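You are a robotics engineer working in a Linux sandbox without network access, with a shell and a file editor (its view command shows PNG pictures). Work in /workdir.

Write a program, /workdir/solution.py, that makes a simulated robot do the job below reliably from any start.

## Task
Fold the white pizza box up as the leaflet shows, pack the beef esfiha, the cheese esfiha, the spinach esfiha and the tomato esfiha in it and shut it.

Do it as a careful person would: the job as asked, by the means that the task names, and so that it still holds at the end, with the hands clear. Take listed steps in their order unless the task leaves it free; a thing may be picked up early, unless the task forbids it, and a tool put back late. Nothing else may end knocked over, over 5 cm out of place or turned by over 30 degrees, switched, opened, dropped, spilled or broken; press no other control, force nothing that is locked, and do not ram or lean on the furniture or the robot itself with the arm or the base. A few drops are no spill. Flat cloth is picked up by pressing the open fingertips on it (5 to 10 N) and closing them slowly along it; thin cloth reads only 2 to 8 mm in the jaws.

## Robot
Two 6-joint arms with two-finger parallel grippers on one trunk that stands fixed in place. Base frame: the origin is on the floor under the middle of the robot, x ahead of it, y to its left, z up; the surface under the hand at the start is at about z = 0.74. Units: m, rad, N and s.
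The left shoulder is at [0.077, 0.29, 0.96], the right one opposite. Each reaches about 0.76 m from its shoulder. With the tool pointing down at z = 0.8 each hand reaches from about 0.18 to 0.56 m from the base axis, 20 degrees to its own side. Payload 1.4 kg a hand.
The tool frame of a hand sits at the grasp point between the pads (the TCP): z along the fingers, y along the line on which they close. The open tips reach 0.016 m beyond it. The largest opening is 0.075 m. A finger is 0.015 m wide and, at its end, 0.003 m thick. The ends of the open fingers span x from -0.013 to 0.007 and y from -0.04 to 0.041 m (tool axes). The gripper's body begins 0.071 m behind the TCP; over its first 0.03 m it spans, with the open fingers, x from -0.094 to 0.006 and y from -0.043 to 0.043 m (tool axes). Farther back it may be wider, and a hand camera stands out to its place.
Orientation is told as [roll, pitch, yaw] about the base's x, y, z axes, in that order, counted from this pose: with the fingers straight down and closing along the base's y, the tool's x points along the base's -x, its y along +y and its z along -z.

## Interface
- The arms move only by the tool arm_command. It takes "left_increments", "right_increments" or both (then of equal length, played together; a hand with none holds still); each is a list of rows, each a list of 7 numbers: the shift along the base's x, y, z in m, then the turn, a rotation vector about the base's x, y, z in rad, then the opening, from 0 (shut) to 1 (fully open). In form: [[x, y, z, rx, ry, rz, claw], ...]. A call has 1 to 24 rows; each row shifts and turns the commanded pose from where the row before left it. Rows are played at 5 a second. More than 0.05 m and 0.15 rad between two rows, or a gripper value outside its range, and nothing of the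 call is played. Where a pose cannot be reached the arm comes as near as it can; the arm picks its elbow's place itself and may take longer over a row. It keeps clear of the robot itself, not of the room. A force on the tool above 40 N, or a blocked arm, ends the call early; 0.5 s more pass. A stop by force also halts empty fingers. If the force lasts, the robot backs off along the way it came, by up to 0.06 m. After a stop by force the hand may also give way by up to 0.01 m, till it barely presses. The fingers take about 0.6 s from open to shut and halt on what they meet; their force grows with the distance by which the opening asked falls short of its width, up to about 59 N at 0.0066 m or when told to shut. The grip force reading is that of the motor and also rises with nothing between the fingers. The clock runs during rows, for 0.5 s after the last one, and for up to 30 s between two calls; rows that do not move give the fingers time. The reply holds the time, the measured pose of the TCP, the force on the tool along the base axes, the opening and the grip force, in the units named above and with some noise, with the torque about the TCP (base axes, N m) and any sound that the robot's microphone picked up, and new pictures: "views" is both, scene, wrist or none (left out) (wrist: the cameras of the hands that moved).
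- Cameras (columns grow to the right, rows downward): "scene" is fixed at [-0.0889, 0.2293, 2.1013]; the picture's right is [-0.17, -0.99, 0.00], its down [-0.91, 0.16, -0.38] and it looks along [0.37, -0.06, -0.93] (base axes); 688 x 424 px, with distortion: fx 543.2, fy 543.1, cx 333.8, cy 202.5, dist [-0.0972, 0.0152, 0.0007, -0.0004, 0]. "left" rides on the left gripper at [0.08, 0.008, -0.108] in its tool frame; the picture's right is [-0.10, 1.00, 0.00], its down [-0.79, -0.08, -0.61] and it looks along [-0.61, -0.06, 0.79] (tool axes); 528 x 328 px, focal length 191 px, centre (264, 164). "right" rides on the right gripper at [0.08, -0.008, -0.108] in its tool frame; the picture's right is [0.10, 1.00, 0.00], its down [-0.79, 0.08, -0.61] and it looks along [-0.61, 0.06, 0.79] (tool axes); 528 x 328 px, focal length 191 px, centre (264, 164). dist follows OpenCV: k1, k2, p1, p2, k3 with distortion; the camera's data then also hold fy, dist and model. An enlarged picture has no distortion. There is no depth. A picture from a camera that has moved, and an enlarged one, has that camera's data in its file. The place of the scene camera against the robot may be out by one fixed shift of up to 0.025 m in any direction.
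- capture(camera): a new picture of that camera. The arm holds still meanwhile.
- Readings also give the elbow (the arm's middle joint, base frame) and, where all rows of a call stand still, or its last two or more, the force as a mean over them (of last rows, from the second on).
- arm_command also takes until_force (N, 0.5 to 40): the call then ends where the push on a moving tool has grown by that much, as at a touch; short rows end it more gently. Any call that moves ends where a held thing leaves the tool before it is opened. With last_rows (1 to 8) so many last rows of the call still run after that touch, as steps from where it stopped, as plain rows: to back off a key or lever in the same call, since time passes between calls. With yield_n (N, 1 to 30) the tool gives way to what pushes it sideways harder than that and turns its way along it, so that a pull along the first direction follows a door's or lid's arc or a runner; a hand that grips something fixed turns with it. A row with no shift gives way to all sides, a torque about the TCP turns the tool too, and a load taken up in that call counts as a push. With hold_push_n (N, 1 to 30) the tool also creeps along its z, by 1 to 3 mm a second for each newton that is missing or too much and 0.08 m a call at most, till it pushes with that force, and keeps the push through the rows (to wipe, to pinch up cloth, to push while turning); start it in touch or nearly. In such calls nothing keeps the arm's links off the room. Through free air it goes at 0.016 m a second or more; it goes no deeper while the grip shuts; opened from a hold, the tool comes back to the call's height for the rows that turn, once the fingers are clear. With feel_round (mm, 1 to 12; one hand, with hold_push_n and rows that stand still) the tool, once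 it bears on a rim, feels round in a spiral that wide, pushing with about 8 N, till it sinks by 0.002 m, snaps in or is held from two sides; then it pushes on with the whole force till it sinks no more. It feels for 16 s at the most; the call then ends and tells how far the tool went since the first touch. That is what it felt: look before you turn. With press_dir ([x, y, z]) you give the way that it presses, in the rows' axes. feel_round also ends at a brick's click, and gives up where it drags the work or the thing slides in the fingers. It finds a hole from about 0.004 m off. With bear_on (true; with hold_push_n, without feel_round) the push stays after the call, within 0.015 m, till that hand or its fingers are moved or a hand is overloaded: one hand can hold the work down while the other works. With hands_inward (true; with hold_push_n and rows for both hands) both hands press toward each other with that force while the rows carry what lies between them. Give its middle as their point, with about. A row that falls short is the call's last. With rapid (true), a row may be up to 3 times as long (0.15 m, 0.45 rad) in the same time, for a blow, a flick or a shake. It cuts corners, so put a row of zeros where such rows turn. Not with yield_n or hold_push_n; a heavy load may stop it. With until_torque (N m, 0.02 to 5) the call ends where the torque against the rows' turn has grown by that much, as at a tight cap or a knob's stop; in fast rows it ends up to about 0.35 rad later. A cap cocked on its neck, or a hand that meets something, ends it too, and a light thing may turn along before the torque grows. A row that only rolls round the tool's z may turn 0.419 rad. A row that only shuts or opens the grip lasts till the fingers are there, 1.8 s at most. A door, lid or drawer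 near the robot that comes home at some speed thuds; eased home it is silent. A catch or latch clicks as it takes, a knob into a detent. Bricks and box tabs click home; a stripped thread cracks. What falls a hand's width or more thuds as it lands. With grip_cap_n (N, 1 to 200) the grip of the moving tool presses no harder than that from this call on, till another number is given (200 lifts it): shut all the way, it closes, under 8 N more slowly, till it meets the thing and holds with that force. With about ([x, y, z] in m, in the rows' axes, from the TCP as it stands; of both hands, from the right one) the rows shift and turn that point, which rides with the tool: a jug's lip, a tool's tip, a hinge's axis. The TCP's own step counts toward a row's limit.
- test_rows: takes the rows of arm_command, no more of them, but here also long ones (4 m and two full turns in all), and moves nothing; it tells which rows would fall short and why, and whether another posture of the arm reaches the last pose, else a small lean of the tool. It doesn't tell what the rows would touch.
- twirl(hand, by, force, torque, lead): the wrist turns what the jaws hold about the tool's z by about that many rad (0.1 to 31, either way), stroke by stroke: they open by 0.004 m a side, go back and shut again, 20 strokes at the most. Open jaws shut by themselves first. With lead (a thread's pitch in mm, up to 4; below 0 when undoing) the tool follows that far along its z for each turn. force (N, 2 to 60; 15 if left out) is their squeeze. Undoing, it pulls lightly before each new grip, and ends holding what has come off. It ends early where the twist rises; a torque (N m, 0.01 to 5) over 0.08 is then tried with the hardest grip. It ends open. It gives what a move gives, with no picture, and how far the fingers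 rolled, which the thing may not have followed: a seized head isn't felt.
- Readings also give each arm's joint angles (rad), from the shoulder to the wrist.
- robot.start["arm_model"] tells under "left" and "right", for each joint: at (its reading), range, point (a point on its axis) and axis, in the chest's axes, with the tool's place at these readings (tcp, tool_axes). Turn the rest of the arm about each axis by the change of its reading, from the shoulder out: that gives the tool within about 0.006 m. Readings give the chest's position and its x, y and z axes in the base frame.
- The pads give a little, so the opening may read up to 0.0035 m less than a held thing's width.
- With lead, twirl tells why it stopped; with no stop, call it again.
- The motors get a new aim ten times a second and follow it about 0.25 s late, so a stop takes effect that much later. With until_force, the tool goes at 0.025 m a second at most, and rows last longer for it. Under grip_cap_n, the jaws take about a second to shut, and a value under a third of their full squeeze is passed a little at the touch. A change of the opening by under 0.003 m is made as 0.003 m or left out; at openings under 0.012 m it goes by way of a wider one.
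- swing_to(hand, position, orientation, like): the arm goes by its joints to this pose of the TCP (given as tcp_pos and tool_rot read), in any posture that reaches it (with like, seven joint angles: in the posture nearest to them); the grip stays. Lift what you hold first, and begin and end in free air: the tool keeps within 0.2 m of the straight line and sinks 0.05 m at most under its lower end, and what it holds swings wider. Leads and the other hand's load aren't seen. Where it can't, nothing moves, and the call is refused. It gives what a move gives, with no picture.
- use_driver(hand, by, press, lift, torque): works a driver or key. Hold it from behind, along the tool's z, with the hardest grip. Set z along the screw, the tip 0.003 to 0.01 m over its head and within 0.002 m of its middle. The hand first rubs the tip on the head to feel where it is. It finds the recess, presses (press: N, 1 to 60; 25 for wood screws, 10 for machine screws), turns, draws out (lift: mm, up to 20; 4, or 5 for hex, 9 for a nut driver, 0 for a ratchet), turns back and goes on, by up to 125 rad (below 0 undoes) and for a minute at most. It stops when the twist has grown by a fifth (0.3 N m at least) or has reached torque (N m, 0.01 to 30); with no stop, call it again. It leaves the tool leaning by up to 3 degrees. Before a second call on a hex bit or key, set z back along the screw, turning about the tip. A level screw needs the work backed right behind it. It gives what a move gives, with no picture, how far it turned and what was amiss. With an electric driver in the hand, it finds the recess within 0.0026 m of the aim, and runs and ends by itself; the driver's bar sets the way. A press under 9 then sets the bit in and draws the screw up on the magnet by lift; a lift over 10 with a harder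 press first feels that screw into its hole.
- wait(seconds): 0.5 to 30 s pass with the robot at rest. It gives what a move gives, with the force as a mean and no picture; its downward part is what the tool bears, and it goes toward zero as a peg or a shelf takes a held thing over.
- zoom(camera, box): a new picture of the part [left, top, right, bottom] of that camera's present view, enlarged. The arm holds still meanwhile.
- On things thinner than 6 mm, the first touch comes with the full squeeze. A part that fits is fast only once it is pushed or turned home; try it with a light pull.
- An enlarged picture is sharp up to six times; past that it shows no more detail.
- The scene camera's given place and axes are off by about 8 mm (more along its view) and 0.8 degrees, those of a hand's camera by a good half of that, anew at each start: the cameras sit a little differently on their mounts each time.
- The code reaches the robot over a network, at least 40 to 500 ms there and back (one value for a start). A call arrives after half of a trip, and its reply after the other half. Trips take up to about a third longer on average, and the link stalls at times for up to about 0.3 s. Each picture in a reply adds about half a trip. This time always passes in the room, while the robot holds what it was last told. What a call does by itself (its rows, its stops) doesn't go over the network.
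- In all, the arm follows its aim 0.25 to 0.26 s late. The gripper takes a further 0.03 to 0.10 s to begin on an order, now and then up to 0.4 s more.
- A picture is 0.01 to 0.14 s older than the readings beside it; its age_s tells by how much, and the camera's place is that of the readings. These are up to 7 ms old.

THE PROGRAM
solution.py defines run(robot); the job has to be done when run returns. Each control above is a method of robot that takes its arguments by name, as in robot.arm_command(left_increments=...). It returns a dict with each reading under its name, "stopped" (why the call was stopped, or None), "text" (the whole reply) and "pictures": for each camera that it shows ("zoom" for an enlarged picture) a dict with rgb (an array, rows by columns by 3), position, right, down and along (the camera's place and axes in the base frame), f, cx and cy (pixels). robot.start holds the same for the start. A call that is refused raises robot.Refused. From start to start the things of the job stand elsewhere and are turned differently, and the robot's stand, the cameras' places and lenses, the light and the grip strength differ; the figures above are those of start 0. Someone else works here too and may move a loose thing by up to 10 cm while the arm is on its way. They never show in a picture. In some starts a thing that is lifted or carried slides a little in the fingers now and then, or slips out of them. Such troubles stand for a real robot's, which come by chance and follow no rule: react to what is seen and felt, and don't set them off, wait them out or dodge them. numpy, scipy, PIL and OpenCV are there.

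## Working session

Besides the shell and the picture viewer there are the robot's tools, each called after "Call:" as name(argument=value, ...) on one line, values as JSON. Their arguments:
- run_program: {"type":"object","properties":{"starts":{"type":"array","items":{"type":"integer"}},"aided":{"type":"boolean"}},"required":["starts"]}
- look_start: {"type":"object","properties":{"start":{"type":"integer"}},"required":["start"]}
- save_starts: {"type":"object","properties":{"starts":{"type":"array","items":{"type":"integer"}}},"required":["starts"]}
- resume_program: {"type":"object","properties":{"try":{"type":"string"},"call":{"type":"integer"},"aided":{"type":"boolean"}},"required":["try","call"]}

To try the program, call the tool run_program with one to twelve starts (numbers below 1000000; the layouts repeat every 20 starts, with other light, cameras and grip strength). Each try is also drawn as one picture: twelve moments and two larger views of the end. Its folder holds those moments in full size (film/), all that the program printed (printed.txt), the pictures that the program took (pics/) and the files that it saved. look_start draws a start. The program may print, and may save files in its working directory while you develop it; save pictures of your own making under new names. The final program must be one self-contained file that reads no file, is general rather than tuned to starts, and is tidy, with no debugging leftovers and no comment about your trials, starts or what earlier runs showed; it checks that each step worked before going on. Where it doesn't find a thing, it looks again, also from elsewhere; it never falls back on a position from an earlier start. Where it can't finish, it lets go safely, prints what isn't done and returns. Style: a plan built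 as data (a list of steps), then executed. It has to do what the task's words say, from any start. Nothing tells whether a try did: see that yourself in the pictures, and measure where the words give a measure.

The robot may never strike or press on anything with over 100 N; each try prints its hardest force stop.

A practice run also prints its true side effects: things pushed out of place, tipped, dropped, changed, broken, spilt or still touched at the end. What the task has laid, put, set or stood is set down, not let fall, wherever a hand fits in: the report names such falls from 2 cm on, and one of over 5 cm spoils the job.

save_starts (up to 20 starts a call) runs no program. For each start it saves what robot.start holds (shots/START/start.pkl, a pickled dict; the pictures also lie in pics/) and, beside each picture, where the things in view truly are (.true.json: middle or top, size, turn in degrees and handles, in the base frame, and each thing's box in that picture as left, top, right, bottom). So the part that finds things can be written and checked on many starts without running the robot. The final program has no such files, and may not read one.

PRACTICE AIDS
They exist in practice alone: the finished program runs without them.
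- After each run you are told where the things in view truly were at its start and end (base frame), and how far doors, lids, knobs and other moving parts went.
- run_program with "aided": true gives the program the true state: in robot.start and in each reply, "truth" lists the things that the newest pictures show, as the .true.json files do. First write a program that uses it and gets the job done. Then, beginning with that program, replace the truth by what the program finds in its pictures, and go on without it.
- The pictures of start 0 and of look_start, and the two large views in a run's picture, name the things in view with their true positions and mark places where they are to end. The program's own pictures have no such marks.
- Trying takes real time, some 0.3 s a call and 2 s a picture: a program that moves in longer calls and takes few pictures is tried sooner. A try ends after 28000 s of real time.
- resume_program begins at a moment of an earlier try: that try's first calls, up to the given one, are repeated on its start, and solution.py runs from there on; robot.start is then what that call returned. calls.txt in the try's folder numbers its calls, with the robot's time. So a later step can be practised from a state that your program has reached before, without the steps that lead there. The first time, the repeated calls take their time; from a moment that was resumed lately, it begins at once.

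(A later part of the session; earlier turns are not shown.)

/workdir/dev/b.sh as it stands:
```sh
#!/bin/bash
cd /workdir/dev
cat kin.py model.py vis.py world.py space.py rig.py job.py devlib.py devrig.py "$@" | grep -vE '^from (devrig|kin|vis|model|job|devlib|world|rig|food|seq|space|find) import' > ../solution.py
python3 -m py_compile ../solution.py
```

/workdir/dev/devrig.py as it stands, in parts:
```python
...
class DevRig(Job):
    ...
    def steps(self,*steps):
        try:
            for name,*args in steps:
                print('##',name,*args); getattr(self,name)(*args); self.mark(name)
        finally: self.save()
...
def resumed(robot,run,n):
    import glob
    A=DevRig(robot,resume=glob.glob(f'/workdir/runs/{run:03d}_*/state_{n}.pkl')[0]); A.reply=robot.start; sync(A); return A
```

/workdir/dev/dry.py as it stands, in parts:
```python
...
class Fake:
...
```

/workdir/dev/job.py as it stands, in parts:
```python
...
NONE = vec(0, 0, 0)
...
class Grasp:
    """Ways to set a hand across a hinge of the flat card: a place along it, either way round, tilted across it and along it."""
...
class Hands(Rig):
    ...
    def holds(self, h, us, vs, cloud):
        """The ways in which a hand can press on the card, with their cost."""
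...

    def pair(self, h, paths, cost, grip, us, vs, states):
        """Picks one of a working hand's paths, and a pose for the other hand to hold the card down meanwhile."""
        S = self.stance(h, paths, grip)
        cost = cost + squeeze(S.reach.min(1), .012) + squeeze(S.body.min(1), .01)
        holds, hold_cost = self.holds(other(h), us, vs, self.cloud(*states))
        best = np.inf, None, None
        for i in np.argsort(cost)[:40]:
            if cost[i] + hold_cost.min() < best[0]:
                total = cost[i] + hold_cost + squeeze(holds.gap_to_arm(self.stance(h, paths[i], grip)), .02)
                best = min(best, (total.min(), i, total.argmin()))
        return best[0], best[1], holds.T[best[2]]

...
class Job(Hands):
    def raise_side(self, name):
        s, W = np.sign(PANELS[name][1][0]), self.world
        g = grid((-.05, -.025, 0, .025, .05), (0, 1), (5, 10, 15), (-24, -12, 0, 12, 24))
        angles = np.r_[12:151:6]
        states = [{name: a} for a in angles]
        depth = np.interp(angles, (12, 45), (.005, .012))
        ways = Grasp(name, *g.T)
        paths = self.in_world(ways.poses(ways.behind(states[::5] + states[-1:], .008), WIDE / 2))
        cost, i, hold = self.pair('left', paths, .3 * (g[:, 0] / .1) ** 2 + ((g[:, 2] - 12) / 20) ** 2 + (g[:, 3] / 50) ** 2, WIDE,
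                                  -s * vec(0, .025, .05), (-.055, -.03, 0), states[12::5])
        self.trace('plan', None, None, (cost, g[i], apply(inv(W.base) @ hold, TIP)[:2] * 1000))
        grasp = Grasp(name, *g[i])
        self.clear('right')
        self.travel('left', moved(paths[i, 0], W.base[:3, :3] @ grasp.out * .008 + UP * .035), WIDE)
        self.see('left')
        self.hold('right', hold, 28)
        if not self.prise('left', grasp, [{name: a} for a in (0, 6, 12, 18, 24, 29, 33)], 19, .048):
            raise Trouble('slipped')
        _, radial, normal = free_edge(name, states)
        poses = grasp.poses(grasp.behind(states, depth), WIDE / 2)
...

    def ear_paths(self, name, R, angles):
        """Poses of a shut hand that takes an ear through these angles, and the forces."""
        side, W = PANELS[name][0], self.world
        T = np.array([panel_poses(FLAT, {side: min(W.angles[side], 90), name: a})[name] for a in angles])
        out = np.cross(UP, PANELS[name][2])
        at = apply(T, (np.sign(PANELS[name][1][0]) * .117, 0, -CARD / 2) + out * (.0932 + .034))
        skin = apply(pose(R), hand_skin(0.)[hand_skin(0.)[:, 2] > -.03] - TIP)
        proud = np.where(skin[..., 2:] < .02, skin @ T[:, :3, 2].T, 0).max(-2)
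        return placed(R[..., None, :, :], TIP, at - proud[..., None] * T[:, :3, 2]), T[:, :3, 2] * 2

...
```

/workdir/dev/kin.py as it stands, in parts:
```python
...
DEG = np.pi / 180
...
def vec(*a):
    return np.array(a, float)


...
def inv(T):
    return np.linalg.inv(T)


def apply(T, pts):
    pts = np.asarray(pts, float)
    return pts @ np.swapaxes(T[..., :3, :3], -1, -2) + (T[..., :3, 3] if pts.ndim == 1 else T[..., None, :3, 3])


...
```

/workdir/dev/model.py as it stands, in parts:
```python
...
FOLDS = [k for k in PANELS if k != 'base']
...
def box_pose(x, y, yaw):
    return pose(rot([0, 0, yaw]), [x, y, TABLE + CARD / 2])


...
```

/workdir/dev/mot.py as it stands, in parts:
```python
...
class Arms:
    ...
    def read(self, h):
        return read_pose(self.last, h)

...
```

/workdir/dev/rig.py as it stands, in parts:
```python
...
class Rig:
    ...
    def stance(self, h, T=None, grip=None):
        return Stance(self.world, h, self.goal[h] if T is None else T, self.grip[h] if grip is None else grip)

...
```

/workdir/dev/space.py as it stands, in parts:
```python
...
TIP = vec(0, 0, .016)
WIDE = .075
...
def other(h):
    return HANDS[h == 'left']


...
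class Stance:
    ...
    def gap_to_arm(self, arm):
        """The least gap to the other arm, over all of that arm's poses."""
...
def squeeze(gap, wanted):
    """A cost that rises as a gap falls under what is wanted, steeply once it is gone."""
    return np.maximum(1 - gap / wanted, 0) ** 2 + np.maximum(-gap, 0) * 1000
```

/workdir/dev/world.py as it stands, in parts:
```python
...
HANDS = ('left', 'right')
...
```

```bash
cd /workdir/dev; cat world.py devlib.py devrig.py dry.py
```

```text
from vis import *

HANDS = ('left', 'right')
ARM = {'left': 0, 'right': 30}
SCENE, BOX, FOLD, STATES = 60, 66, 72, 72 + len(FOLDS)
PLAY = vec(.25, .12, .15, .3, .35, .3) * DEG
APEX = vec(.005, .001, .0155)


class World:
    """A Kalman filter over the arms' errors, the cameras' mounts, the box's pose and its folds."""

    def __init__(self, start):
        self.chain = {h: Chain(start, h) for h in HANDS}
        self.mount = {h: inv(read_pose(start, h)) @ View(start['pictures'][h]).given for h in HANDS}
        self.q = {h: self.chain[h].at.copy() for h in HANDS}
        self.seen_at = dict(self.q)
        self.opening = {h: .075 for h in HANDS}
        self.read = {h: read_pose(start, h) for h in HANDS}
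        self.x = np.zeros(STATES)
        arm = np.r_[vec(1.3, 1.5, 1.5, 3, 1.5, 3) * DEG, vec(1, 1, 1, 1, 1, .7) * DEG, vec(0, .08, .15, 1, 2, 0) * DEG, PLAY, [.003] * 3, [.4 * DEG] * 3]
        self.P = np.diag(np.r_[arm, arm, [.015] * 3, [.8 * DEG] * 3, np.zeros(STATES - BOX)] ** 2)
        for h in HANDS:
            self.x[ARM[h] + 12:ARM[h] + 18] = vec(0, .1, .1, .4, -.5, 0) * DEG
            s, along = slice(ARM[h] + 24, ARM[h] + 27), self.mount[h][:3, 2]
            self.P[s, s] += np.outer(along, along) * .006 ** 2
        along = start['pictures']['scene']['along']
        self.P[SCENE:SCENE + 3, SCENE:SCENE + 3] += np.outer(along, along) * .015 ** 2
        self.base = box_pose(.4, .15, 0)
        self.angles = dict.fromkeys(FOLDS, 0.)

    def note(self, reply):
        for h in HANDS:
            self.q[h] = np.array(reply[h + '_joint angles'])[JOINTS]
            self.opening[h], self.read[h] = reply[h + '_opening'], read_pose(reply, h)

    def _terms(self, h, q):
        """How the joints' true angles depend on the state: offset, slope, sag under gravity, play."""
        ch = self.chain[h]
        F = ch.frames(q)
        P = [apply(f, p) for f, p in zip(F, ch.points)]
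        masses = [(1.3, (P[1] + P[2]) / 2), (.9, (P[2] + P[3]) / 2), (.45, (P[3] + P[4]) / 2), (.4, P[5]), (.7, apply(F[5] @ ch.tool, [-.04, 0, -.1]))]
        load = [np.cross(sum(9.81 * m * (c - P[j]) for m, c in masses[max(j - 1, 0):]), F[j][..., :3, :3] @ ch.axes[j])[..., 2] for j in range(6)]
        return np.stack([np.ones_like(q), q - vec(.5, .7, 1.3, .9, 1.57, 0), np.stack(load, -1), np.ones_like(q)], -2)

    def joint_error(self, h, q):
        return (self._terms(h, q) * self.x[ARM[h]:ARM[h] + 24].reshape(4, 6)).sum(-2)

    def true_of(self, h, T, q):
        """Where the tool truly is when it reads T at the joint angles q."""
        ch = self.chain[h]
        return ch.forward(q + self.joint_error(h, q)) @ inv(ch.forward(q)) @ T

    def tool(self, h):
        return self.true_of(h, self.read[h], self.q[h])

    def command_for(self, h, true):
        """The joint readings at which the joints truly stand at these angles."""
        return true - self.joint_error(h, true - self.joint_error(h, true))

    def camera_mount(self, h):
        return nudged(self.mount[h], self.x[ARM[h] + 24:ARM[h] + 30])

    def view(self, camera, pic):
        """A view, placed as well as is known, and the Jacobian of its pose."""
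        v, A = View(pic), np.zeros((6, STATES))
        if camera == 'scene':
            v.T = nudged(v.given, self.x[SCENE:BOX])
            A[:, SCENE:BOX] = np.eye(6)
        else:
            q, i = self.q[camera], ARM[camera]
            keep = np.exp(-np.abs(q - self.seen_at[camera]) / .6 - .05)
            self.seen_at[camera] = q
            s = slice(i + 18, i + 24)
            self.x[s] *= keep
            self.P[s] *= keep[:, None]
            self.P[:, s] *= keep
            self.P[s, s] += np.diag(PLAY ** 2 * (1 - keep ** 2))
            tool = self.true_of(camera, v.given @ inv(self.mount[camera]), q)
            v.T = tool @ self.camera_mount(camera)
            J = self.chain[camera].jacobian(q + self.joint_error(camera, q), v.T[:3, 3])
            A[:, i:i + 24] = np.tile(J, 4) * self._terms(camera, q).ravel()
            A[:, i + 24:i + 30] = np.kron(np.eye(2), tool[:3, :3])
        v.A, v.camera = A, camera
        self._hide_arms(v)
        return v

    def _hide_arms(self, v):
        mask = np.zeros(v.hidden.shape, 'u1')
        for h in HANDS:
            tool, ch = self.tool(h), self.chain[h]
            parts = [apply(tool, s) for s in hand_shapes(self.opening[h])]
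            if h == v.camera:
                parts = parts[:-2]
            else:
                P = [apply(f, p) for f, p in zip(ch.frames(self.q[h] + self.joint_error(h, self.q[h])), ch.points)]
                ball = grid(*[(-.036, .036)] * 3)
                parts += [np.r_[a + ball, b + ball] for a, b in zip(P, P[1:] + [apply(tool, [-.045, 0, -.15])])]
            for part in parts:
                px, depth = v.project(part)
                if (depth > .02).sum() > 2:
                    hull = cv2.convexHull(np.int32(np.clip(px[depth > .02], -5000, 5000)))
                    cv2.fillConvexPoly(mask, hull, 1)
                    cv2.polylines(mask, [hull], True, 1, int(np.clip(.007 * v.f / depth.max(), 3, 40)))
        v.hidden = mask > 0

    def doubt(self, shift=0., turn=0., **folds):
        """Allows for the box having moved (m, degrees); folds: name=(angle, spread), in degrees."""
        self.P[[BOX, BOX + 1, BOX + 5], [BOX, BOX + 1, BOX + 5]] += vec(shift, shift, turn * DEG) ** 2
        for name, (angle, spread) in folds.items():
            i = FOLD + FOLDS.index(name)
            self.angles[name], self.P[i], self.P[:, i] = self.angles[name] if angle is None else angle, 0, 0
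            self.P[i, i] = (spread * DEG) ** 2

    def fit(self, views, tries=0):
        w, U = np.linalg.eigh(self.P)
        L = U * np.sqrt(np.maximum(w, 0))
        A = np.vstack([v.A for v in views] + [np.eye(STATES)[BOX:]])
        noise = np.eye(len(A), 6 * len(views)) * np.tile([.0003] * 3 + [.08 * DEG] * 3, len(views))
        fit = Fit(views, self.base, self.angles, np.hstack([A @ L, noise]))
        fit.gain = L @ fit.basis[:, :STATES].T
        return fit.search(tries) if tries else fit.refine()

    def accept(self, fit):
        self.x[:BOX] += (fit.gain @ fit.z)[:BOX]
        self.P = self.P - fit.gain @ (np.eye(len(fit.z)) - fit.cov) @ fit.gain.T
        self.base, self.angles = fit.base, fit.angles

    def correct(self, d, H, K):
        self.x[:BOX] += d[:BOX]
        self.base, self.P = nudged(self.base, d[BOX:]), self.P - K @ H @ self.P

    def touched(self, h, point, too_high):
        """Learns from a point of a hand, in the base frame, that was believed higher than it is."""
        q, H = self.q[h], np.zeros((1, STATES))
        H[0, ARM[h]:ARM[h] + 24] = np.tile(self.chain[h].jacobian(q + self.joint_error(h, q), point)[2], 4) * self._terms(h, q).ravel()
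        K = self.P @ H.T / (H @ self.P @ H.T + .0005 ** 2)
        self.correct(-K[:, 0] * too_high, H, K)

    def see_tips(self, h, pic):
        """Places the hand's camera against the open fingertips, seen before a bright ground."""
        v = View(pic, self.camera_mount(h))
        tips = (APEX + [0, self.opening[h] / 2, 0]) * vec((1, -1, 1), (1, 1, 1))
        seen = []
        for px in v.project(tips)[0]:
            x0, y0 = np.maximum(np.int32(px - 50), 0)
            patch = v.gray[y0:y0 + 100, x0:x0 + 100]
            dark, light = np.percentile(patch, [2, 70])
            _, label = cv2.connectedComponents(np.uint8(patch < dark + .3 * (light - dark)))
            finger = label == label[-1, patch[-1].argmin()]
            top = np.flatnonzero(finger.any(1))[0]
            if top < 2 or light < 1.4 * dark:
                return False
            seen += [x0 + np.nonzero(finger[top:top + 4])[1].mean(), y0 + top - .8]

        def shown(d):
            v.T = nudged(self.camera_mount(h), d)
            return v.project(tips)[0].ravel()
        s, d, H = slice(ARM[h] + 24, ARM[h] + 30), np.zeros(STATES), np.zeros((4, STATES))
        for _ in range(3):
            H[:, s] = np.array([(shown(d[s] + e) - shown(d[s])) / 1e-4 for e in np.eye(6) * 1e-4]).T
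            K = self.P @ H.T @ np.linalg.inv(H @ self.P @ H.T + np.eye(4) * .7 ** 2)
            d = K @ (seen - shown(d[s]) + H @ d)
        self.tip_miss = seen - shown(d[s])
        if np.abs(self.tip_miss).max() > 3:
            return False
        self.correct(d, H, K)
        return True
from world import *
TN={'left side':'sideN','right side':'sideF','left front ear':'fearN','right front ear':'fearF','left back ear':'bearN','right back ear':'bearF','front wall':'front','wall top':'top','inner wall':'inner','back wall':'back','lid':'lid','left lid wing':'wingN','right lid wing':'wingF','lid flap':'flap'}
def things(r):
    t=r.get('truth') or []
    return {x['name']:x for x in (t['things'] if isinstance(t,dict) else t)}
def true_angles(r):
    return {TN.get(k[16:],k[16:]):x['now'] for k,x in things(r).items() if 'now' in x}
def true_box(r):
    T=things(r)
    if 'white pizza box' not in T: return None
    b=T['white pizza box']; src=[[0,0]]; dst=[b['centre'][:2]]
    for k,p in (('left side',(-.0915,0)),('right side',(.0915,0)),('front wall',(0,-.0966)),('back wall',(0,.0966))):
        if 'white pizza box '+k in T: src.append(p); dst.append(T['white pizza box '+k]['pivot'][:2])
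    src=np.array(src,float); dst=np.array(dst); yaw=np.radians(b['yaw'])
    if len(src)>2:
        a=src-src.mean(0); c=dst-dst.mean(0)
        yaw=np.arctan2((a[:,0]*c[:,1]-a[:,1]*c[:,0]).sum(),(a*c).sum())
    t=dst.mean(0)-rot([0,0,yaw])[:2,:2]@src.mean(0)
    return box_pose(t[0],t[1],yaw)
def draw(fit_or_view, base=None, angles=None, found=None):
    v=fit_or_view; im=v.rgb.copy()
    im[v.hidden]=im[v.hidden]//2+np.uint8([0,0,60])
    rim=rim_in_view(v,base,angles)
    if len(rim['px']):
        off,clear=edge_offsets(v,rim,2)
        for p,o,c in zip(rim['px'],off,clear):
            cv2.circle(im,tuple(np.int32(np.round(p))),1,(0,220,0) if c>.3 and abs(o)<1.2 else (255,0,0),-1)
    return im
def sheet(ims,cols,path='/tmp/a.png',w=None):
    h,w0=ims[0].shape[:2]; w=w or w0; h=h*w//w0
    ims=[cv2.resize(i,(w,h),interpolation=cv2.INTER_AREA) for i in ims]
    while len(ims)%cols: ims.append(0*ims[0])
    cv2.imwrite(path,np.vstack([np.hstack(ims[i:i+cols]) for i in range(0,len(ims),cols)])[...,::-1])
from devlib import *
from job import *
import pickle, os, time
np.set_printoptions(linewidth=200, suppress=True, precision=1)
class DevRig(Job):
    def __init__(self, robot, resume=None):
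        self.log=[]; self.n=0; self.n_img=0; self.quiet=False
        if resume:
            d=pickle.load(open(resume,'rb'))
            class Fake: start=d['start']
            Job.__init__(self,Fake); self.robot=robot; self.start=d['start']
            for k,v in d['world'].items(): setattr(self.world,k,v)
            for k,v in d['rig'].items(): setattr(self,k,v)
            self.grip={h:min(g,WIDE) for h,g in self.grip.items()}
            if 'left_tcp_pos' in robot.start: self.last=robot.start; self.world.note(robot.start)
        else:
            Job.__init__(self,robot); self.start=robot.start
    def mark(self,name):
        w={k:v for k,v in vars(self.world).items() if k not in('chain',)}
        r={k:v for k,v in vars(self).items() if k not in('robot','world','log','start','n_img')}
        pickle.dump(dict(start=self.start,world=w,rig=r),open(f'state_{self.n}.pkl','wb')); print(f'== {name} @call {self.n}')
    def call(self,name,**kw):
        before=dict(x=self.world.x.copy(),P=self.world.P.astype('f4'),base=self.world.base.copy(),angles=dict(self.world.angles),seen_at=dict(self.world.seen_at)) if name in('capture','zoom') else None
        r=Job.call(self,name,**kw); self.n+=1
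        self.log.append((self.n,name,{k:v for k,v in kw.items() if 'incr' not in k},{k:v for k,v in r.items() if k!='pictures'},before,r.get('pictures'),{h:a.copy() for h,a in self.aim.items()}))
        self.reply=r
        if r.get('stopped'): print('STOP',self.n,r['stopped'][:90])
        for line in r['text'].split('\n'):
            if any(w in line.lower() for w in('sound','click','thud','heard','out of reach')): print('HEARD',self.n,line.replace('hand out of reach, approached as far as the arm can','')[:150])
        if 'out of reach' in r['text']:
            self.short=getattr(self,'short',0)+1
            if self.short>2: self.save(); raise SystemExit
        return r
    def look(self,*cameras,**kw):
        T0={h:self.world.tool(h) for h in HANDS}
        f=Job.look(self,*cameras,**kw)
        cv2.imwrite(f'fit_{self.n:03d}.jpg',np.hstack([cv2.resize(draw(v,f.base,f.angles),(528,328)) for v in f.views])[...,::-1])
        if not self.quiet: print('look',self.n,'%.2f'%f.share,*[str((self.world.tool(h)-T0[h])[:3,3]*1000) for h in cameras if h in HANDS],{k:round(a) for k,a in f.angles.items() if abs(a)>2})
        return f
    def tip(self,h,point=TIP):
        B=true_box(self.reply); B=self.world.base if B is None else B
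        return (apply(inv(B)@self.tool(h),point)+[0,0,CARD/2])*1000
    def say(self,tag,*hands):
        B=true_box(self.reply); T=things(self.reply).get('white pizza box',{})
        s='' if B is None else 'box%s t%s'%(np.r_[(B-self.world.base)[:2,3]*1000,np.degrees(rotvec(B[:3,:3]@self.world.base[:3,:3].T)[2])],T.get('tilt'))
        print(self.n,tag,*['%s%s F%s'%(h[0],self.tip(h),np.round(self.last.get(h+'_mean force',self.last[h+'_force']))) for h in hands],s,{k:round(a) for k,a in true_angles(self.reply).items() if abs(a)>1})
    def angs(self): return ' '.join('%s=%d'%(k,round(a)) for k,a in true_angles(self.reply).items() if abs(a)>1)
    def trace(self,tag,h,point,extra):
        if tag in getattr(self,'mute',()): return
        if h is None: print(tag,extra); return
        B=true_box(self.reply); 
        print(self.n,tag,h[0],self.tip(h,point),'F',np.round(self.world.base[:3,:3].T@self.last[h+'_force']),extra,self.angs(),'' if B is None else (B-self.world.base)[:2,3]*1000)
    def see(self,*cameras):
        q=self.quiet; self.quiet=True; f=Job.see(self,*cameras); self.quiet=q
        B=true_box(self.reply); W=self.world
        print(self.n,'see',cameras[0][0],'%.2f'%f.share,'' if B is None else np.r_[(W.base-B)[:3,3]*1000,np.degrees(rotvec(W.base[:3,:3]@B[:3,:3].T)[2])],' '.join('%s=%d(%+d)'%(k,round(a),round(W.angles[k]-a)) for k,a in true_angles(self.reply).items() if abs(a)>2 or abs(W.angles[k]-a)>3))
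        if getattr(self,'cheat',True): sync(self)
        return f
    def steps(self,*steps):
        try:
            for name,*args in steps:
                print('##',name,*args); getattr(self,name)(*args); self.mark(name)
        finally: self.save()
    def save(self):
        pickle.dump(self.log,open('log.pkl','wb'))
def calibrate(A):
    W=A.world; W.base=true_box(A.start)
    park={'left':pose(down(30),[0.25,0.5,.95]),'right':pose(down(0),[0.3,-0.3,.95])}
    A.go('right',park['right'])
    for h,ps in (('left',[(0,.08,.14,down(-30)),(0,.05,.04,down(0)),(-.02,0,.1,down(60)),(0,0,.08,down(-80))]),('right',[(0,-.08,.14,down(70,20,70)),(0,-.06,.04,down(70,20,70)),(0,-.12,.08,down(10,10,70))])):
        for i,p in enumerate(ps):
            A.go(h,A.at(*p),WIDE); A.look(h,tries=2)
            if i==1:
                ok=W.see_tips(h,A.call('zoom',camera=h,box=[170,110,358,227])['pictures']['zoom']); print('tips',ok,W.tip_miss,W.x[ARM[h]+24:ARM[h]+27]*1000)
        A.go(h,pose(A.goal[h][:3,:3],A.goal[h][:3,3]+[0,0,.08])); A.go(h,park[h])

def sync(A):
    B=true_box(A.reply)
    if B is not None: A.world.base=B
    A.world.angles.update(true_angles(A.reply))

def resumed(robot,run,n):
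    import glob
    A=DevRig(robot,resume=glob.glob(f'/workdir/runs/{run:03d}_*/state_{n}.pkl')[0]); A.reply=robot.start; sync(A); return A
from devrig import *
class Fake:
    def __init__(s,n): s.start=pickle.load(open(f'/workdir/shots/{n}/start.pkl','rb'))
```

```bash
cd /workdir/dev; cat vis.py; ls ../runs; ls ../start0 ../start0/pics; tail -30 ../runs/029_start17/printed.txt | cut -c1-220
```

```text
from model import *


class View:
    """A picture with its camera; T is the present belief of the camera's pose."""

    def __init__(self, pic, T=None, hidden=None):
        u, _, vt = np.linalg.svd(np.c_[pic['right'], pic['down'], pic['along']])
        self.given = pose(u @ vt, pic['position'])
        self.T = self.given.copy() if T is None else T
        self.f, self.c = float(pic['f']), vec(pic['cx'] - .5, pic['cy'] - .5)
        self.rgb = np.ascontiguousarray(pic['rgb'])
        self.size = vec(*self.rgb.shape[1::-1])
        if pic.get('dist') is not None:
            K = np.array([[self.f, 0, self.c[0]], [0, pic.get('fy', self.f), self.c[1]], [0, 0, 1]])
            flat = np.array([[self.f, 0, self.c[0]], [0, self.f, self.c[1]], [0, 0, 1]])
            self.rgb = cv2.undistort(self.rgb, K, np.asarray(pic['dist'], float), None, flat)
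        self.gray = cv2.GaussianBlur(self.rgb.astype('f4').mean(2), (0, 0), .7) + 25
        self.hidden = np.zeros(self.gray.shape, bool) if hidden is None else hidden
        self._near = None

    def project(self, pts):
        q = apply(inv(self.T), pts)
        return q[..., :2] / np.maximum(q[..., 2:], 1e-3) * self.f + self.c, q[..., 2]

    def rays(self, px):
        d = (np.asarray(px, float) - self.c) / self.f
        return np.concatenate([d, np.ones(d.shape[:-1] + (1,))], -1) @ self.T[:3, :3].T

    def on_level(self, px, z):
        d = self.rays(px)
        return self.T[:3, 3] + d * ((z - self.T[2, 3]) / d[..., 2:])

    def sees(self, px, depth, rim=3):
        ok = (depth > .02) & (px >= rim).all(-1) & (px < self.size - 1 - rim).all(-1)
        i = np.clip(px, 0, self.size - 1).astype(int)
        return ok & ~self.hidden[i[..., 1], i[..., 0]]

    def nearness(self):
        """Distance to the nearest edge, for 16 directions of the way from bright to dark."""
        if self._near is None:
            g = np.log(cv2.GaussianBlur(self.gray, (0, 0), .8))
            gx, gy = cv2.Sobel(g, cv2.CV_32F, 1, 0) / 8, cv2.Sobel(g, cv2.CV_32F, 0, 1) / 8
            edge = (cv2.Canny(np.int16(gx * 4000), np.int16(gy * 4000), 50, 110, L2gradient=True) > 0) & ~self.hidden
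            way = np.arctan2(-gy, -gx)
            self._near = np.array([cv2.distanceTransform(np.uint8(~(edge & (np.cos(way - a) > .92))), cv2.DIST_L2, 3)
                                   for a in np.arange(16) * np.pi / 8])
        return self._near


def _rim_points(step=.006):
    """Points along the cut edges of the card: panel, place, outward direction."""
    names, pts, outs = [], [], []
    loops = [(k, p[3], 1) for k, p in PANELS.items()]
    loops += [('base', vec((a, -92), (b, -92), (b, -87.7), (a, -87.7)) / 1000, -1) for a, b in ((32, 68.2), (-68.2, -32))]
    for name, o, sign in loops:
        nxt = np.roll(o, -1, 0)
        sign *= np.sign((o[:, 0] * nxt[:, 1] - o[:, 1] * nxt[:, 0]).sum())
        kin = [k for k, p in PANELS.items() if p[0] == name or k == PANELS[name][0]]
        for a, b in zip(o, nxt):
            length = np.linalg.norm(b - a)
            n = max(1, int(round(length / step)))
            out = sign * vec((b - a)[1], -(b - a)[0]) / length
            for t in (np.arange(n) + .5) / n if length > .004 else []:
                p = a + t * (b - a)
                if not any(inside(PANELS[k][3], p[None] + out * .0008)[0] for k in kin):
                    names.append(name), pts.append([*p, 0]), outs.append([*out, 0])
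    return np.array(names), np.array(pts), np.array(outs)


def inside(outline, pts):
    a, b = outline, np.roll(outline, -1, 0)
    x, y = pts[:, :1], pts[:, 1:2]
    cross = (a[:, 1] > y) != (b[:, 1] > y)
    at = a[:, 0] + (y - a[:, 1]) * (b[:, 0] - a[:, 0]) / (b[:, 1] - a[:, 1] + 1e-12)
    return (cross & (x < at)).sum(1) % 2 == 1


RIM_PANEL, RIM_POINT, RIM_OUT = _rim_points()


def _lineage(name):
    return [] if name == 'base' else [name] + _lineage(PANELS[name][0])


RIM_MOVED_BY = np.array([[k in _lineage(n) for k in FOLDS] for n in RIM_PANEL])


def card_along(poses, eye, pts):
    """For the ray from the eye through each point: where (1 = at the point) it meets each panel, or inf."""
    out = np.full((len(pts), len(poses)), np.inf)
    for j, (name, T) in enumerate(poses.items()):
        e, q = apply(inv(T), eye), apply(inv(T), pts)
        t = e[2] / (e[2] - q[:, 2] + 1e-12)
        hit = (t > 0) & inside(PANELS[name][3], e[:2] + t[:, None] * (q[:, :2] - e[:2]))
        out[hit, j] = t[hit]
    return out


def rim_in_view(view, base, angles):
    """The card's edges as this view should show them, with how they move with the camera, the box and its folds."""
    poses = panel_poses(base, angles)
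    eye = view.T[:3, 3]
    P, out, up = np.zeros((3,) + RIM_POINT.shape)
    own = np.zeros((len(P), len(poses)), bool)
    for j, (name, T) in enumerate(poses.items()):
        m = own[:, j] = RIM_PANEL == name
        P[m], out[m], up[m] = apply(T, RIM_POINT[m]), RIM_OUT[m] @ T[:3, :3].T, T[:3, 2]
    ray = P - eye
    dist = np.linalg.norm(ray, axis=1)
    across = np.cross(ray, np.cross(out, up))
    across *= (np.sign((across * out).sum(1)) / np.linalg.norm(across, axis=1))[:, None]
    P = P - up * (CARD / 2 * np.sign((ray * up).sum(1)))[:, None]
    px, depth = view.project(P)
    keep = view.sees(px, depth)
    t = card_along(poses, eye, P - across * .0005)
    keep &= ~((t < 1 - .002 / dist[:, None]) & ~own).any(1)
    t = card_along(poses, eye, P + across * np.maximum(3 * dist / view.f, .004)[:, None])
    t[own] = np.inf
    gap = (t.min(1) - 1) * dist
    keep &= gap > .006
    P, px, depth, out, up, across = P[keep], px[keep], depth[keep], out[keep], up[keep], across[keep]
    R = view.T[:3, :3]
    lens = (R.T[None, :2] - ((px - view.c) / view.f)[:, :, None] * R[:, 2]) * (view.f / depth)[:, None, None]
    along = np.einsum('nij,nj->ni', lens, np.cross(out, up))
    normal = along[:, ::-1] * [1, -1] / np.linalg.norm(along, axis=1)[:, None]
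    normal *= np.sign(np.einsum('ni,nij,nj->n', normal, lens, across))[:, None]
    I = np.eye(3)
    moves = [np.broadcast_to(-a, P.shape) for a in I] + [np.cross(P - eye, a) for a in I]
    moves += [np.broadcast_to(a, P.shape) for a in I] + [np.cross(a, P - base[:3, 3]) for a in I]
    for j, name in enumerate(FOLDS):
        T, (_, point, axis, _) = poses[name], PANELS[name]
        moves.append(np.cross(T[:3, :3] @ axis, P - apply(T, point)) * RIM_MOVED_BY[keep, j:j + 1])
    return dict(px=px, normal=normal, free=np.isinf(gap[keep]), panel=RIM_PANEL[keep], P=P, idx=np.flatnonzero(keep), out=np.einsum('nij,nj->ni', lens, out), J=lens @ np.stack(moves, -1))


def edge_offsets(view, rim, reach):
    """How far along its normal each rim point finds an edge, and how clear that edge is."""
    s = np.arange(-np.ceil(reach) - 2, np.ceil(reach) + 2.1, .5)
    n = rim['normal']
    at = rim['px'][:, None, None] + s[:, None, None] * n[:, None, None] + vec(-1.5, 0, 1.5)[:, None] * (n[:, ::-1] * [1, -1])[:, None, None]
    at = at.reshape(len(n), -1, 2).astype('f4')
    line = cv2.remap(view.gray, at, None, cv2.INTER_LINEAR, borderMode=cv2.BORDER_REPLICATE).reshape(len(n), -1, 3).mean(2)
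    blind = cv2.remap(np.uint8(view.hidden), at, None, cv2.INTER_NEAREST).reshape(len(n), -1, 3).any(2)
    drop, s = (line[:, :-4] - line[:, 4:]) / line.mean(1, keepdims=True), s[2:-2]
    drop = np.where(rim['free'][:, None], np.maximum(drop, -.4 * drop), np.abs(drop)) * ~blind[:, 2:-2]
    peak = np.zeros_like(drop, bool)
    peak[:, 1:-1] = (drop[:, 1:-1] >= drop[:, :-2]) & (drop[:, 1:-1] > drop[:, 2:])
    best = np.clip((np.sqrt(drop) * peak * np.exp(-(s / reach) ** 2)).argmax(1), 1, len(s) - 2)
    a, b, c = (drop[np.arange(len(n)), best + k] for k in (-1, 0, 1))
    clear = np.clip((b - .02) / .08, 0, 1) * peak[np.arange(len(n)), best]
    return s[best] + .25 * np.clip((a - c) / (a - 2 * b + c - 1e-9), -1, 1), clear


def nudged(T, d):
    return pose(rot(d[3:6]) @ T[:3, :3], T[:3, 3] + d[:3])


class Fit:
    """Fits the cameras' poses, the box's pose and its folds to the edges in some views.
    spread: a square root of the prior covariance; 6 rows a view, 6 for the box, one a fold."""

    def __init__(self, views, base, angles, spread):
        self.views, self.starts = views, [v.T.copy() for v in views]
        self.base0, self.angles0 = base, vec(*[angles.get(k, 0) for k in FOLDS])
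        u, s, vt = np.linalg.svd(spread, full_matrices=False)
        self.S, self.basis = (u * s)[:, s > 1e-5], vt[s > 1e-5]
        self.set(np.zeros(self.S.shape[1]))

    def set(self, z):
        self.z, d, n = z, self.S @ z, 6 * len(self.views)
        for i, v in enumerate(self.views):
            v.T = nudged(self.starts[i], d[6 * i:])
        self.base = nudged(self.base0, d[n:])
        self.angles = dict(zip(FOLDS, self.angles0 + np.degrees(d[n + 6:])))

    def rims(self):
        out, n = [], 6 * len(self.views)
        for i, v in enumerate(self.views):
            rim = rim_in_view(v, self.base, self.angles)
            rim['J'] = rim['J'] @ np.r_[self.S[6 * i:6 * i + 6], self.S[n:]]
            if len(rim['px']):
                out.append((v, rim))
        return out

    def refine(self, reaches=(8, 6, 4, 3, 2.5, 2, 2)):
        for reach in reaches:
            rows, self.found = [], []
            for v, rim in self.rims():
                off, clear = edge_offsets(v, rim, reach)
                rows.append((np.einsum('ni,nij->nj', rim['normal'], rim['J']), off, clear))
                self.found.append((v, rim, off, clear))
            if not rows:
                self.score = self.share = 0
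                self.cov = np.eye(len(self.z))
                return self
            J, off, clear = (np.concatenate(x) for x in zip(*rows))
            step = np.zeros(len(self.z))
            for scale in (1, .6, .35, .3):
                w = clear / (1 + ((off - J @ step) / (scale * reach)) ** 2) ** 2 / max(1, reach / 2) ** 2
                H = J.T @ (J * w[:, None]) + np.eye(len(step))
                step = np.linalg.solve(H, J.T @ (w * off) - self.z)
            self.set(self.z + step)
        hit = clear * np.exp(-(off - J @ step) ** 2 / 1.5)
        self.share, self.cov = hit.mean(), np.linalg.inv(H)
        self.score = (hit - .35).sum() - .5 * self.z @ self.z
        return self

    def search(self, tries=4, seed=0):
        """Random search over the whole spread, then refinement of the best guesses."""
        rng, best = np.random.default_rng(seed), None
        for attempt in range(tries + 1):
            self.set(np.zeros(len(self.z)))
            if attempt:
                zs = rng.normal(size=(1500, len(self.z)))
                for blur in (14, 10, 7, 5, 4, 3):
                    cost = (zs ** 2).sum(1) / 400
                    rims = self.rims()
                    for v, rim in rims:
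                        pick = rng.permutation(len(rim['px']))[:120]
                        at = rim['px'][pick] + np.einsum('nij,sj->sni', rim['J'][pick], zs - self.z, optimize=True)
                        way = np.round(np.arctan2(*rim['normal'][pick].T[::-1]) * 8 / np.pi).astype(int) % 16
                        x, y = np.clip(at, 0, v.size - 1).astype(int).transpose(2, 0, 1)
                        d = v.nearness()[way, y, x]
                        d = np.where(rim['free'][pick], d, np.minimum(d, v.nearness()[(way + 8) % 16, y, x]))
                        miss = np.where(v.sees(at, np.ones(x.shape), 0), np.minimum(d / blur, 1), .75)
                        cost += miss.mean(1) * len(rim['px']) / sum(len(r['px']) for _, r in rims)
                    top = zs[np.argsort(cost)[:40]]
                    self.set(top[:5].mean(0))
                    zs = top[rng.integers(0, 40, 1500) * rng.integers(0, 40, 1500) // 40]
                    zs = zs + rng.normal(size=(1500, 40)) @ (top - top.mean(0)) * .09 + .03 * rng.normal(size=zs.shape)
                self.set(top[0])
            self.refine()
            if best is None or self.score > best[0]:
                best = self.score, self.z
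        self.set(best[1])
        return self.refine((2,))
002_start11
003_start17
004_start17
005_start0
005_start17
006_start17
007_start17
008_start17
009_start17
010_start17
011_start17
012_start17
013_start17
014_start17
015_start17
016_start17
017_start17
018_start17
019_start17
020_start17
021_start17
022_start17
023_start17
024_start17
025_start17
026_start17
027_start17
028_start17
029_start17
../start0:
pics

../start0/pics:
000_left.json
000_left.png
000_right.json
000_right.png
000_scene.json
000_scene.png
## raise_side sideN
plan (np.float64(0.3028176870748299), array([ 0.1,  1. , 10. , 12. ]), array([ 31., -55.]))
57 see l 0.80 [0. 0. 0. 0.] sideF=89(+0) bearF=-22(+0)
STOP 63 stopped in row 1 (left hand): the force on the tool passed its limit at 44 N (the readings
Traceback (most recent call last):
  File "solution.py", line 1124, in run
    A.steps(('raise_side','sideN'),('fold_ear','fearN'),('fold_ear','fearF'),('fold_ear','bearN'),('fold_ear','bearF'))
    ~~~~~~~^^^^^^^^^^^^^^^^^^^^^^^^^^^^^^^^^^^^^^^^^^^^^^^^^^^^^^^^^^^^^^^^^^^^^^^^^^^^^^^^^^^^^^^^^^^^^^^^^^^^^^^^^^^^
  File "solution.py", line 1099, in steps
    print('##',name,*args); getattr(self,name)(*args); self.mark(name)
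                            ~~~~~~~~~~~~~~~~~~^^^^^^^
  File "solution.py", line 957, in raise_side
    raise Trouble('slipped')
<run_path>.Trouble: slipped
```

```bash
cd /workdir; ls runs/029_start17 runs/029_start17/film runs/028_start17 | head -80; ls pics | head; cat runs/028_start17/printed.txt | cut -c1-200 | head -50
```

```text
runs/028_start17:
calls.txt
film
film.png
fit_031.jpg
log.pkl
pics
printed.txt
solution.py
state_34.pkl
state_52.pkl

runs/029_start17:
calls.txt
film
film.png
fit_057.jpg
log.pkl
pics
printed.txt
solution.py

runs/029_start17/film:
00_36s.png
01_45s.png
02_50s.png
03_57s.png
04_64s.png
05_70s.png
06_80s.png
07_93s.png
08_98s.png
09_108s.png
10_114s.png
11_118s.png
sideF cost 0.12 [-30.   1.  15.   0.] [-49.2 -31.6]
look 31 0.95 [ 2.8 -3.3  1.3] {}
34 hold r[-52.2 -30.3   4.6] F[-0.  0. 25.] box[0. 0. 0.] t0 {}
== held @call 34
True 0.0024904288842255706
36 felt [147.9  29.8  -0. ] [-1.  1.  8.] {} [0. 0.] [-52.1 -30.3   4.5] [-0. -0. 24.]
37 in [142.7  25.3   0.6] [12.  4.  6.] {} [0. 0.] [-52.3 -32.7   4.6] [-11.   2.  28.]
38 (6, np.float64(4.5)) [143.5  25.4   3. ] [13.  2. -2.] {'sideF': 2} [0. 0.] [-52.5 -32.5   4.7] [-12.  -1.  28.]
39 (12, np.float64(6.3)) [142.8  25.7  10.9] [19.  1. -1.] {'sideF': 12} [-0.2  0. ] [-52.5 -32.8   4.7] [-12.  -1.  27.]
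40 (18, np.float64(8.3)) [141.9  25.1  15.6] [16.  2. -3.] {'sideF': 17} [-0.4  0.4] [-52.8 -32.9   4.8] [-13.   0.  27.]
41 (24, np.float64(9.5)) [140.1  25.2  21.2] [15.  1. -0.] {'sideF': 23} [-0.6  0.4] [-52.7 -32.9   4.8] [-12.  -0.  28.]
42 (30, np.float64(9.8)) [136.8  25.2  26.8] [14.  1. -0.] {'sideF': 31} [-0.6  0.4] [-52.7 -32.8   4.9] [-11.   1.  27.]
43 (34, np.float64(7.6)) [133.4  25.4  32.4] [16.  0.  3.] {'sideF': 39} [-0.6  0.4] [-52.8 -32.4   4.9] [-10.  -1.  26.]
44 off [148.7  28.8   2.7] [-2. -0.  2.] {'sideF': 16} [-0.6  0.4] [-54.2 -28.5   4.2] [ 2. -1. 27.]
45 30 [131.   28.1  15.6] [ 1.  2. -1.] {'sideF': 30} [-0.6  0.4] [-52.5 -31.7   4.2] [-4. -0. 26.]
46 54 [124.   27.7  26.6] [12. -0. -2.] {'sideF': 45} [-0.6  0.4] [-52.3 -31.9   4.7] [-4. -0. 26.]
47 90 [99.5 26.9 37.7] [9. 0. 2.] {'sideF': 79} [-0.6  0.4] [-52.5 -31.7   4.1] [-4. -2. 27.]
48 132 [70.4 27.  28.3] [ 7. -2.  2.] {'sideF': 132} [-0.6  0.4] [-53.2 -31.8   3.3] [-4. -2. 27.]
49 160 [62.2 28.3 20.2] [ 3.  5. 22.] {'sideF': 143, 'bearF': -16, 'fearF': -16} [-0.6  0.4] [-52.5 -31.6   3.1] [-3. -2. 27.]
50 wait [61.1 27.8 17.7] [ 1.  1. 14.] {'sideF': 152, 'bearF': -49, 'fearF': -49} [-0.6  0.4] [-52.5 -31.6   3.1] [-3. -1. 26.]
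51 back [118.1  28.4  61.1] [-0.  0. -1.] {'sideF': 89, 'bearF': -22, 'fearF': -22} [-0.6  0.4] [-54.  -29.9   2.6] [-1. -2. 26.]
== done @call 52
```

View /workdir/start0/pics/000_scene.png

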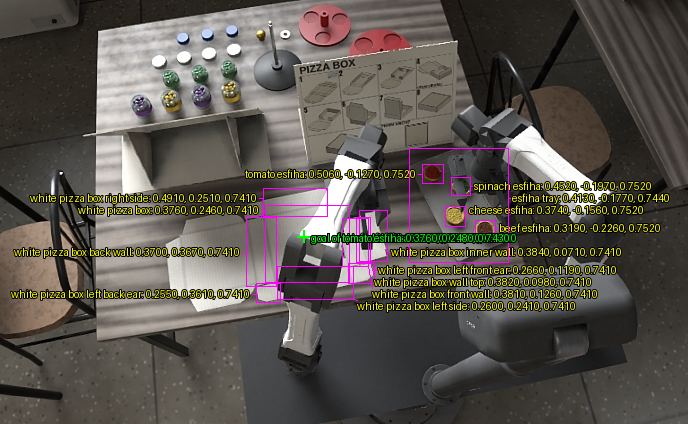

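View /workdir/runs/029_start17/film.png

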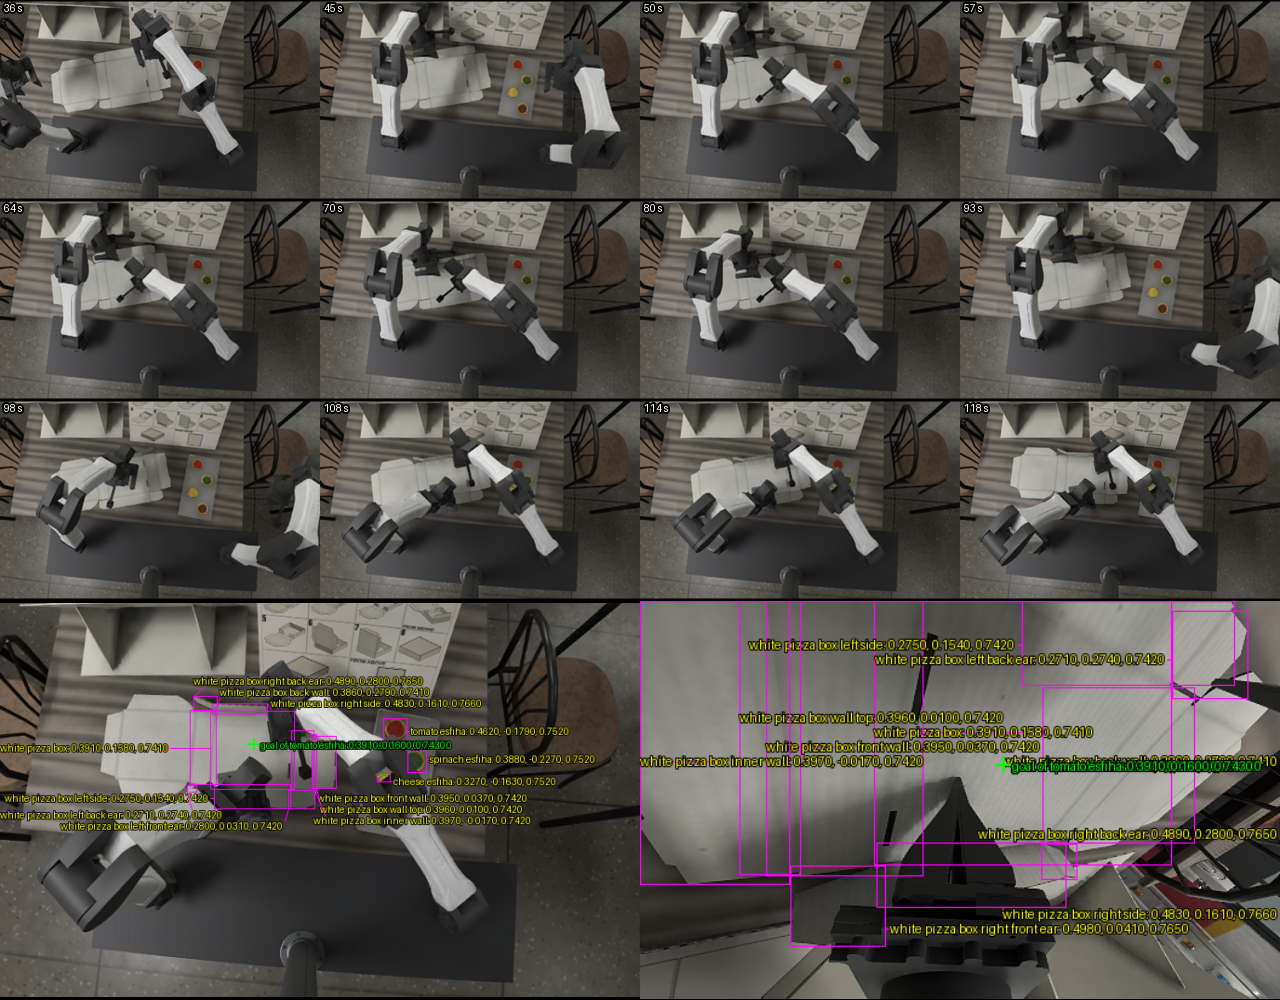

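```bash
cd /workdir/dev; python3 - <<'E'
import re
s=open('job.py').read()
s=s.replace('''    def pair(self, h, paths, cost, grip, us, vs, states):
        """Picks one of a working hand's paths, and a pose for the other hand to hold the card down meanwhile."""''','''    def pair(self, h, paths, cost, grip, us, vs, states, push=NONE):
        """Picks one of a working hand's paths, and a pose for the other hand to hold the card down meanwhile, in line with the push."""''')
s=s.replace('''                total = cost[i] + hold_cost + squeeze(holds.gap_to_arm(self.stance(h, paths[i], grip)), .02)
''','''                total = cost[i] + hold_cost + squeeze(holds.gap_to_arm(self.stance(h, paths[i], grip)), .02)
                total += np.cross(apply(holds.T, TIP) - apply(paths[i, 0], TIP), self.world.base[:3, :3] @ push)[:, 2] ** 2
''')
s=s.replace('''        cost, i, hold = self.pair('left', paths, .3 * (g[:, 0] / .1) ** 2 + ((g[:, 2] - 12) / 20) ** 2 + (g[:, 3] / 50) ** 2, WIDE,
                                  -s * vec(0, .025, .05), (-.055, -.03, 0), states[12::5])
        self.trace('plan', None, None, (cost, g[i], apply(inv(W.base) @ hold, TIP)[:2] * 1000))
''','''        cost = .3 * (g[:, 0] / .1) ** 2 + ((g[:, 2] - 12) / 20) ** 2 + (g[:, 3] / 50) ** 2
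        plans = [(*self.pair(h, paths, cost, WIDE, -s * vec(0, .02, .04), (-.06, -.03, 0, .03, .06), states[12::5], ways.out * 19), h) for h in HANDS]
        cost, i, hold, h = min(plans, key=lambda plan: plan[0])
        self.trace('plan', None, None, (h, [round(float(p[0]), 2) for p in plans], g[i] * (1000, 1, 1, 1), apply(inv(W.base) @ hold, TIP)[:2] * 1000))
''')
a=s.index("        grasp = Grasp(name, *g[i])"); b=s.index("    def ear_paths")
s=s[:a]+s[a:b].replace("'left'","h").replace("'right'","other(h)")+s[b:]
open('job.py','w').write(s)
E
cat > t20.py <<'E'
from dry import *
class Stop(Exception): pass
class D(DevRig):
    def trace(s,tag,h,p,extra):
        print(extra,end=' | '); raise Stop
A=D(Fake(17),resume='/workdir/runs/028_start17/state_52.pkl')
import time
for x,y,yaw in [(.381,.153,14),(.33,.15,0),(.35,.15,0),(.38,.15,0),(.45,.15,0),(.38,.22,0),(.45,.22,0),(.33,.22,0),(.38,.10,0),(.35,.2,-15),(.35,.2,15),(.44,.2,-15),(.44,.2,15)]:
    A.world.base=box_pose(x,y,yaw*DEG); print((x,y,yaw),end=' '); t=time.time()
    for name,ang in(('sideF',{}),('sideN',{'sideF':89})):
        A.world.angles=dict(dict.fromkeys(FOLDS,0.),**ang)
        try: A.raise_side(name)
        except Stop: pass
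    print('%.1fs'%(time.time()-t))
E
python3 t20.py 2>&1 | sed 's/array//g' | cut -c1-230
```

```text
(0.381, 0.153, 14) ('left', [0.18, 42.93], ([ 0.,  0., 10.,  0.]), ([-39.3,  -1.5])) | ('right', [1.76, 1.18], ([-50.,   0.,  10., -24.]), ([24.7, -2.9])) | 10.2s
(0.33, 0.15, 0) ('left', [0.57, 1.03], ([-25.,   1.,  15., -12.]), ([-37.8,   4. ])) | ('left', [6.9, 25.35], ([25.,  0.,  5., 12.]), ([35.3,  1. ])) | 7.7s
(0.35, 0.15, 0) ('left', [0.32, 1.93], ([  0.,   0.,  10., -12.]), ([-40.1,   1.9])) | ('left', [0.94, 11.59], ([25.,  0., 10., 12.]), ([35.3,  1.1])) | 8.2s
(0.38, 0.15, 0) ('left', [0.2, 32.2], ([ 0.,  1., 15.,  0.]), ([-36.7,  -4.7])) | ('left', [0.82, 1.03], ([ 0.,  0., 15., 12.]), ([ 45.6, -32. ])) | 8.0s
(0.45, 0.15, 0) ('left', [0.44, 50.38], ([-25.,   1.,   5., -12.]), ([-43.1,   5.1])) | ('left', [0.83, 0.87], ([ 0.,  0., 15., 12.]), ([ 45.4, -32.5])) | 7.4s
(0.38, 0.22, 0) ('left', [0.21, 62.79], ([ 0.,  1., 15.,  0.]), ([-38.8,  -1.2])) | ('left', [0.81, 1.23], ([ 0.,  0., 15., 12.]), ([ 34.6, -28.9])) | 8.6s
(0.45, 0.22, 0) ('left', [0.46, 116.85], ([0., 1., 5., 0.]), ([-38.6,  -1.9])) | ('right', [0.95, 0.88], ([-50.,   0.,  15., -24.]), ([ 20.4, -35.5])) | 6.9s
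(0.33, 0.22, 0) ('left', [0.55, 47.35], ([-25.,   1.,  10., -12.]), ([-38. ,   4.1])) | ('left', [7.06, 25.28], ([50.,  0.,  5., 12.]), ([5.4, 2.2])) | 5.2s
(0.38, 0.1, 0) ('left', [0.19, 1.34], ([ 0.,  1., 15.,  0.]), ([-34.7,  -2.2])) | ('left', [0.99, 1.23], ([50.,  0., 10., 12.]), ([43.9,  4.2])) | 10.5s
(0.35, 0.2, -15) ('left', [0.33, 0.9], ([-25.,   1.,  10., -12.]), ([-42.4,   5.5])) | ('left', [0.8, 18.57], ([25.,  0., 15., 12.]), ([34.3, -0.1])) | 7.2s
(0.35, 0.2, 15) ('left', [0.28, 50.79], ([ 0.,  1., 15.,  0.]), ([-44.2,   2.3])) | ('left', [2.07, 8.49], ([-25.,   1.,   5.,  24.]), ([ -3. , -58.6])) | 7.3s
(0.44, 0.2, -15) ('left', [0.47, 93.29], ([0., 1., 5., 0.]), ([-44.7,   3.7])) | ('left', [0.7, 0.76], ([25.,  0., 15., 12.]), ([34.5,  0.3])) | 6.8s
(0.44, 0.2, 15) ('left', [0.22, 210.98], ([  0.,   1.,  15., -12.]), ([-35.4,  -3.5])) | ('right', [1.42, 1.23], ([-50.,   0.,  10., -24.]), ([42.8, -5. ])) | 7.3s
```

```bash
cd /workdir/dev; cat > e13.py <<'E'
def run(robot):
    A=resumed(robot,28,52); A.mute=()
    A.steps(('raise_side','sideN'),('fold_ear','fearN'),('fold_ear','fearF'),('fold_ear','bearN'),('fold_ear','bearF'))
E
./b.sh e13.py
```

```text
(no output)
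```

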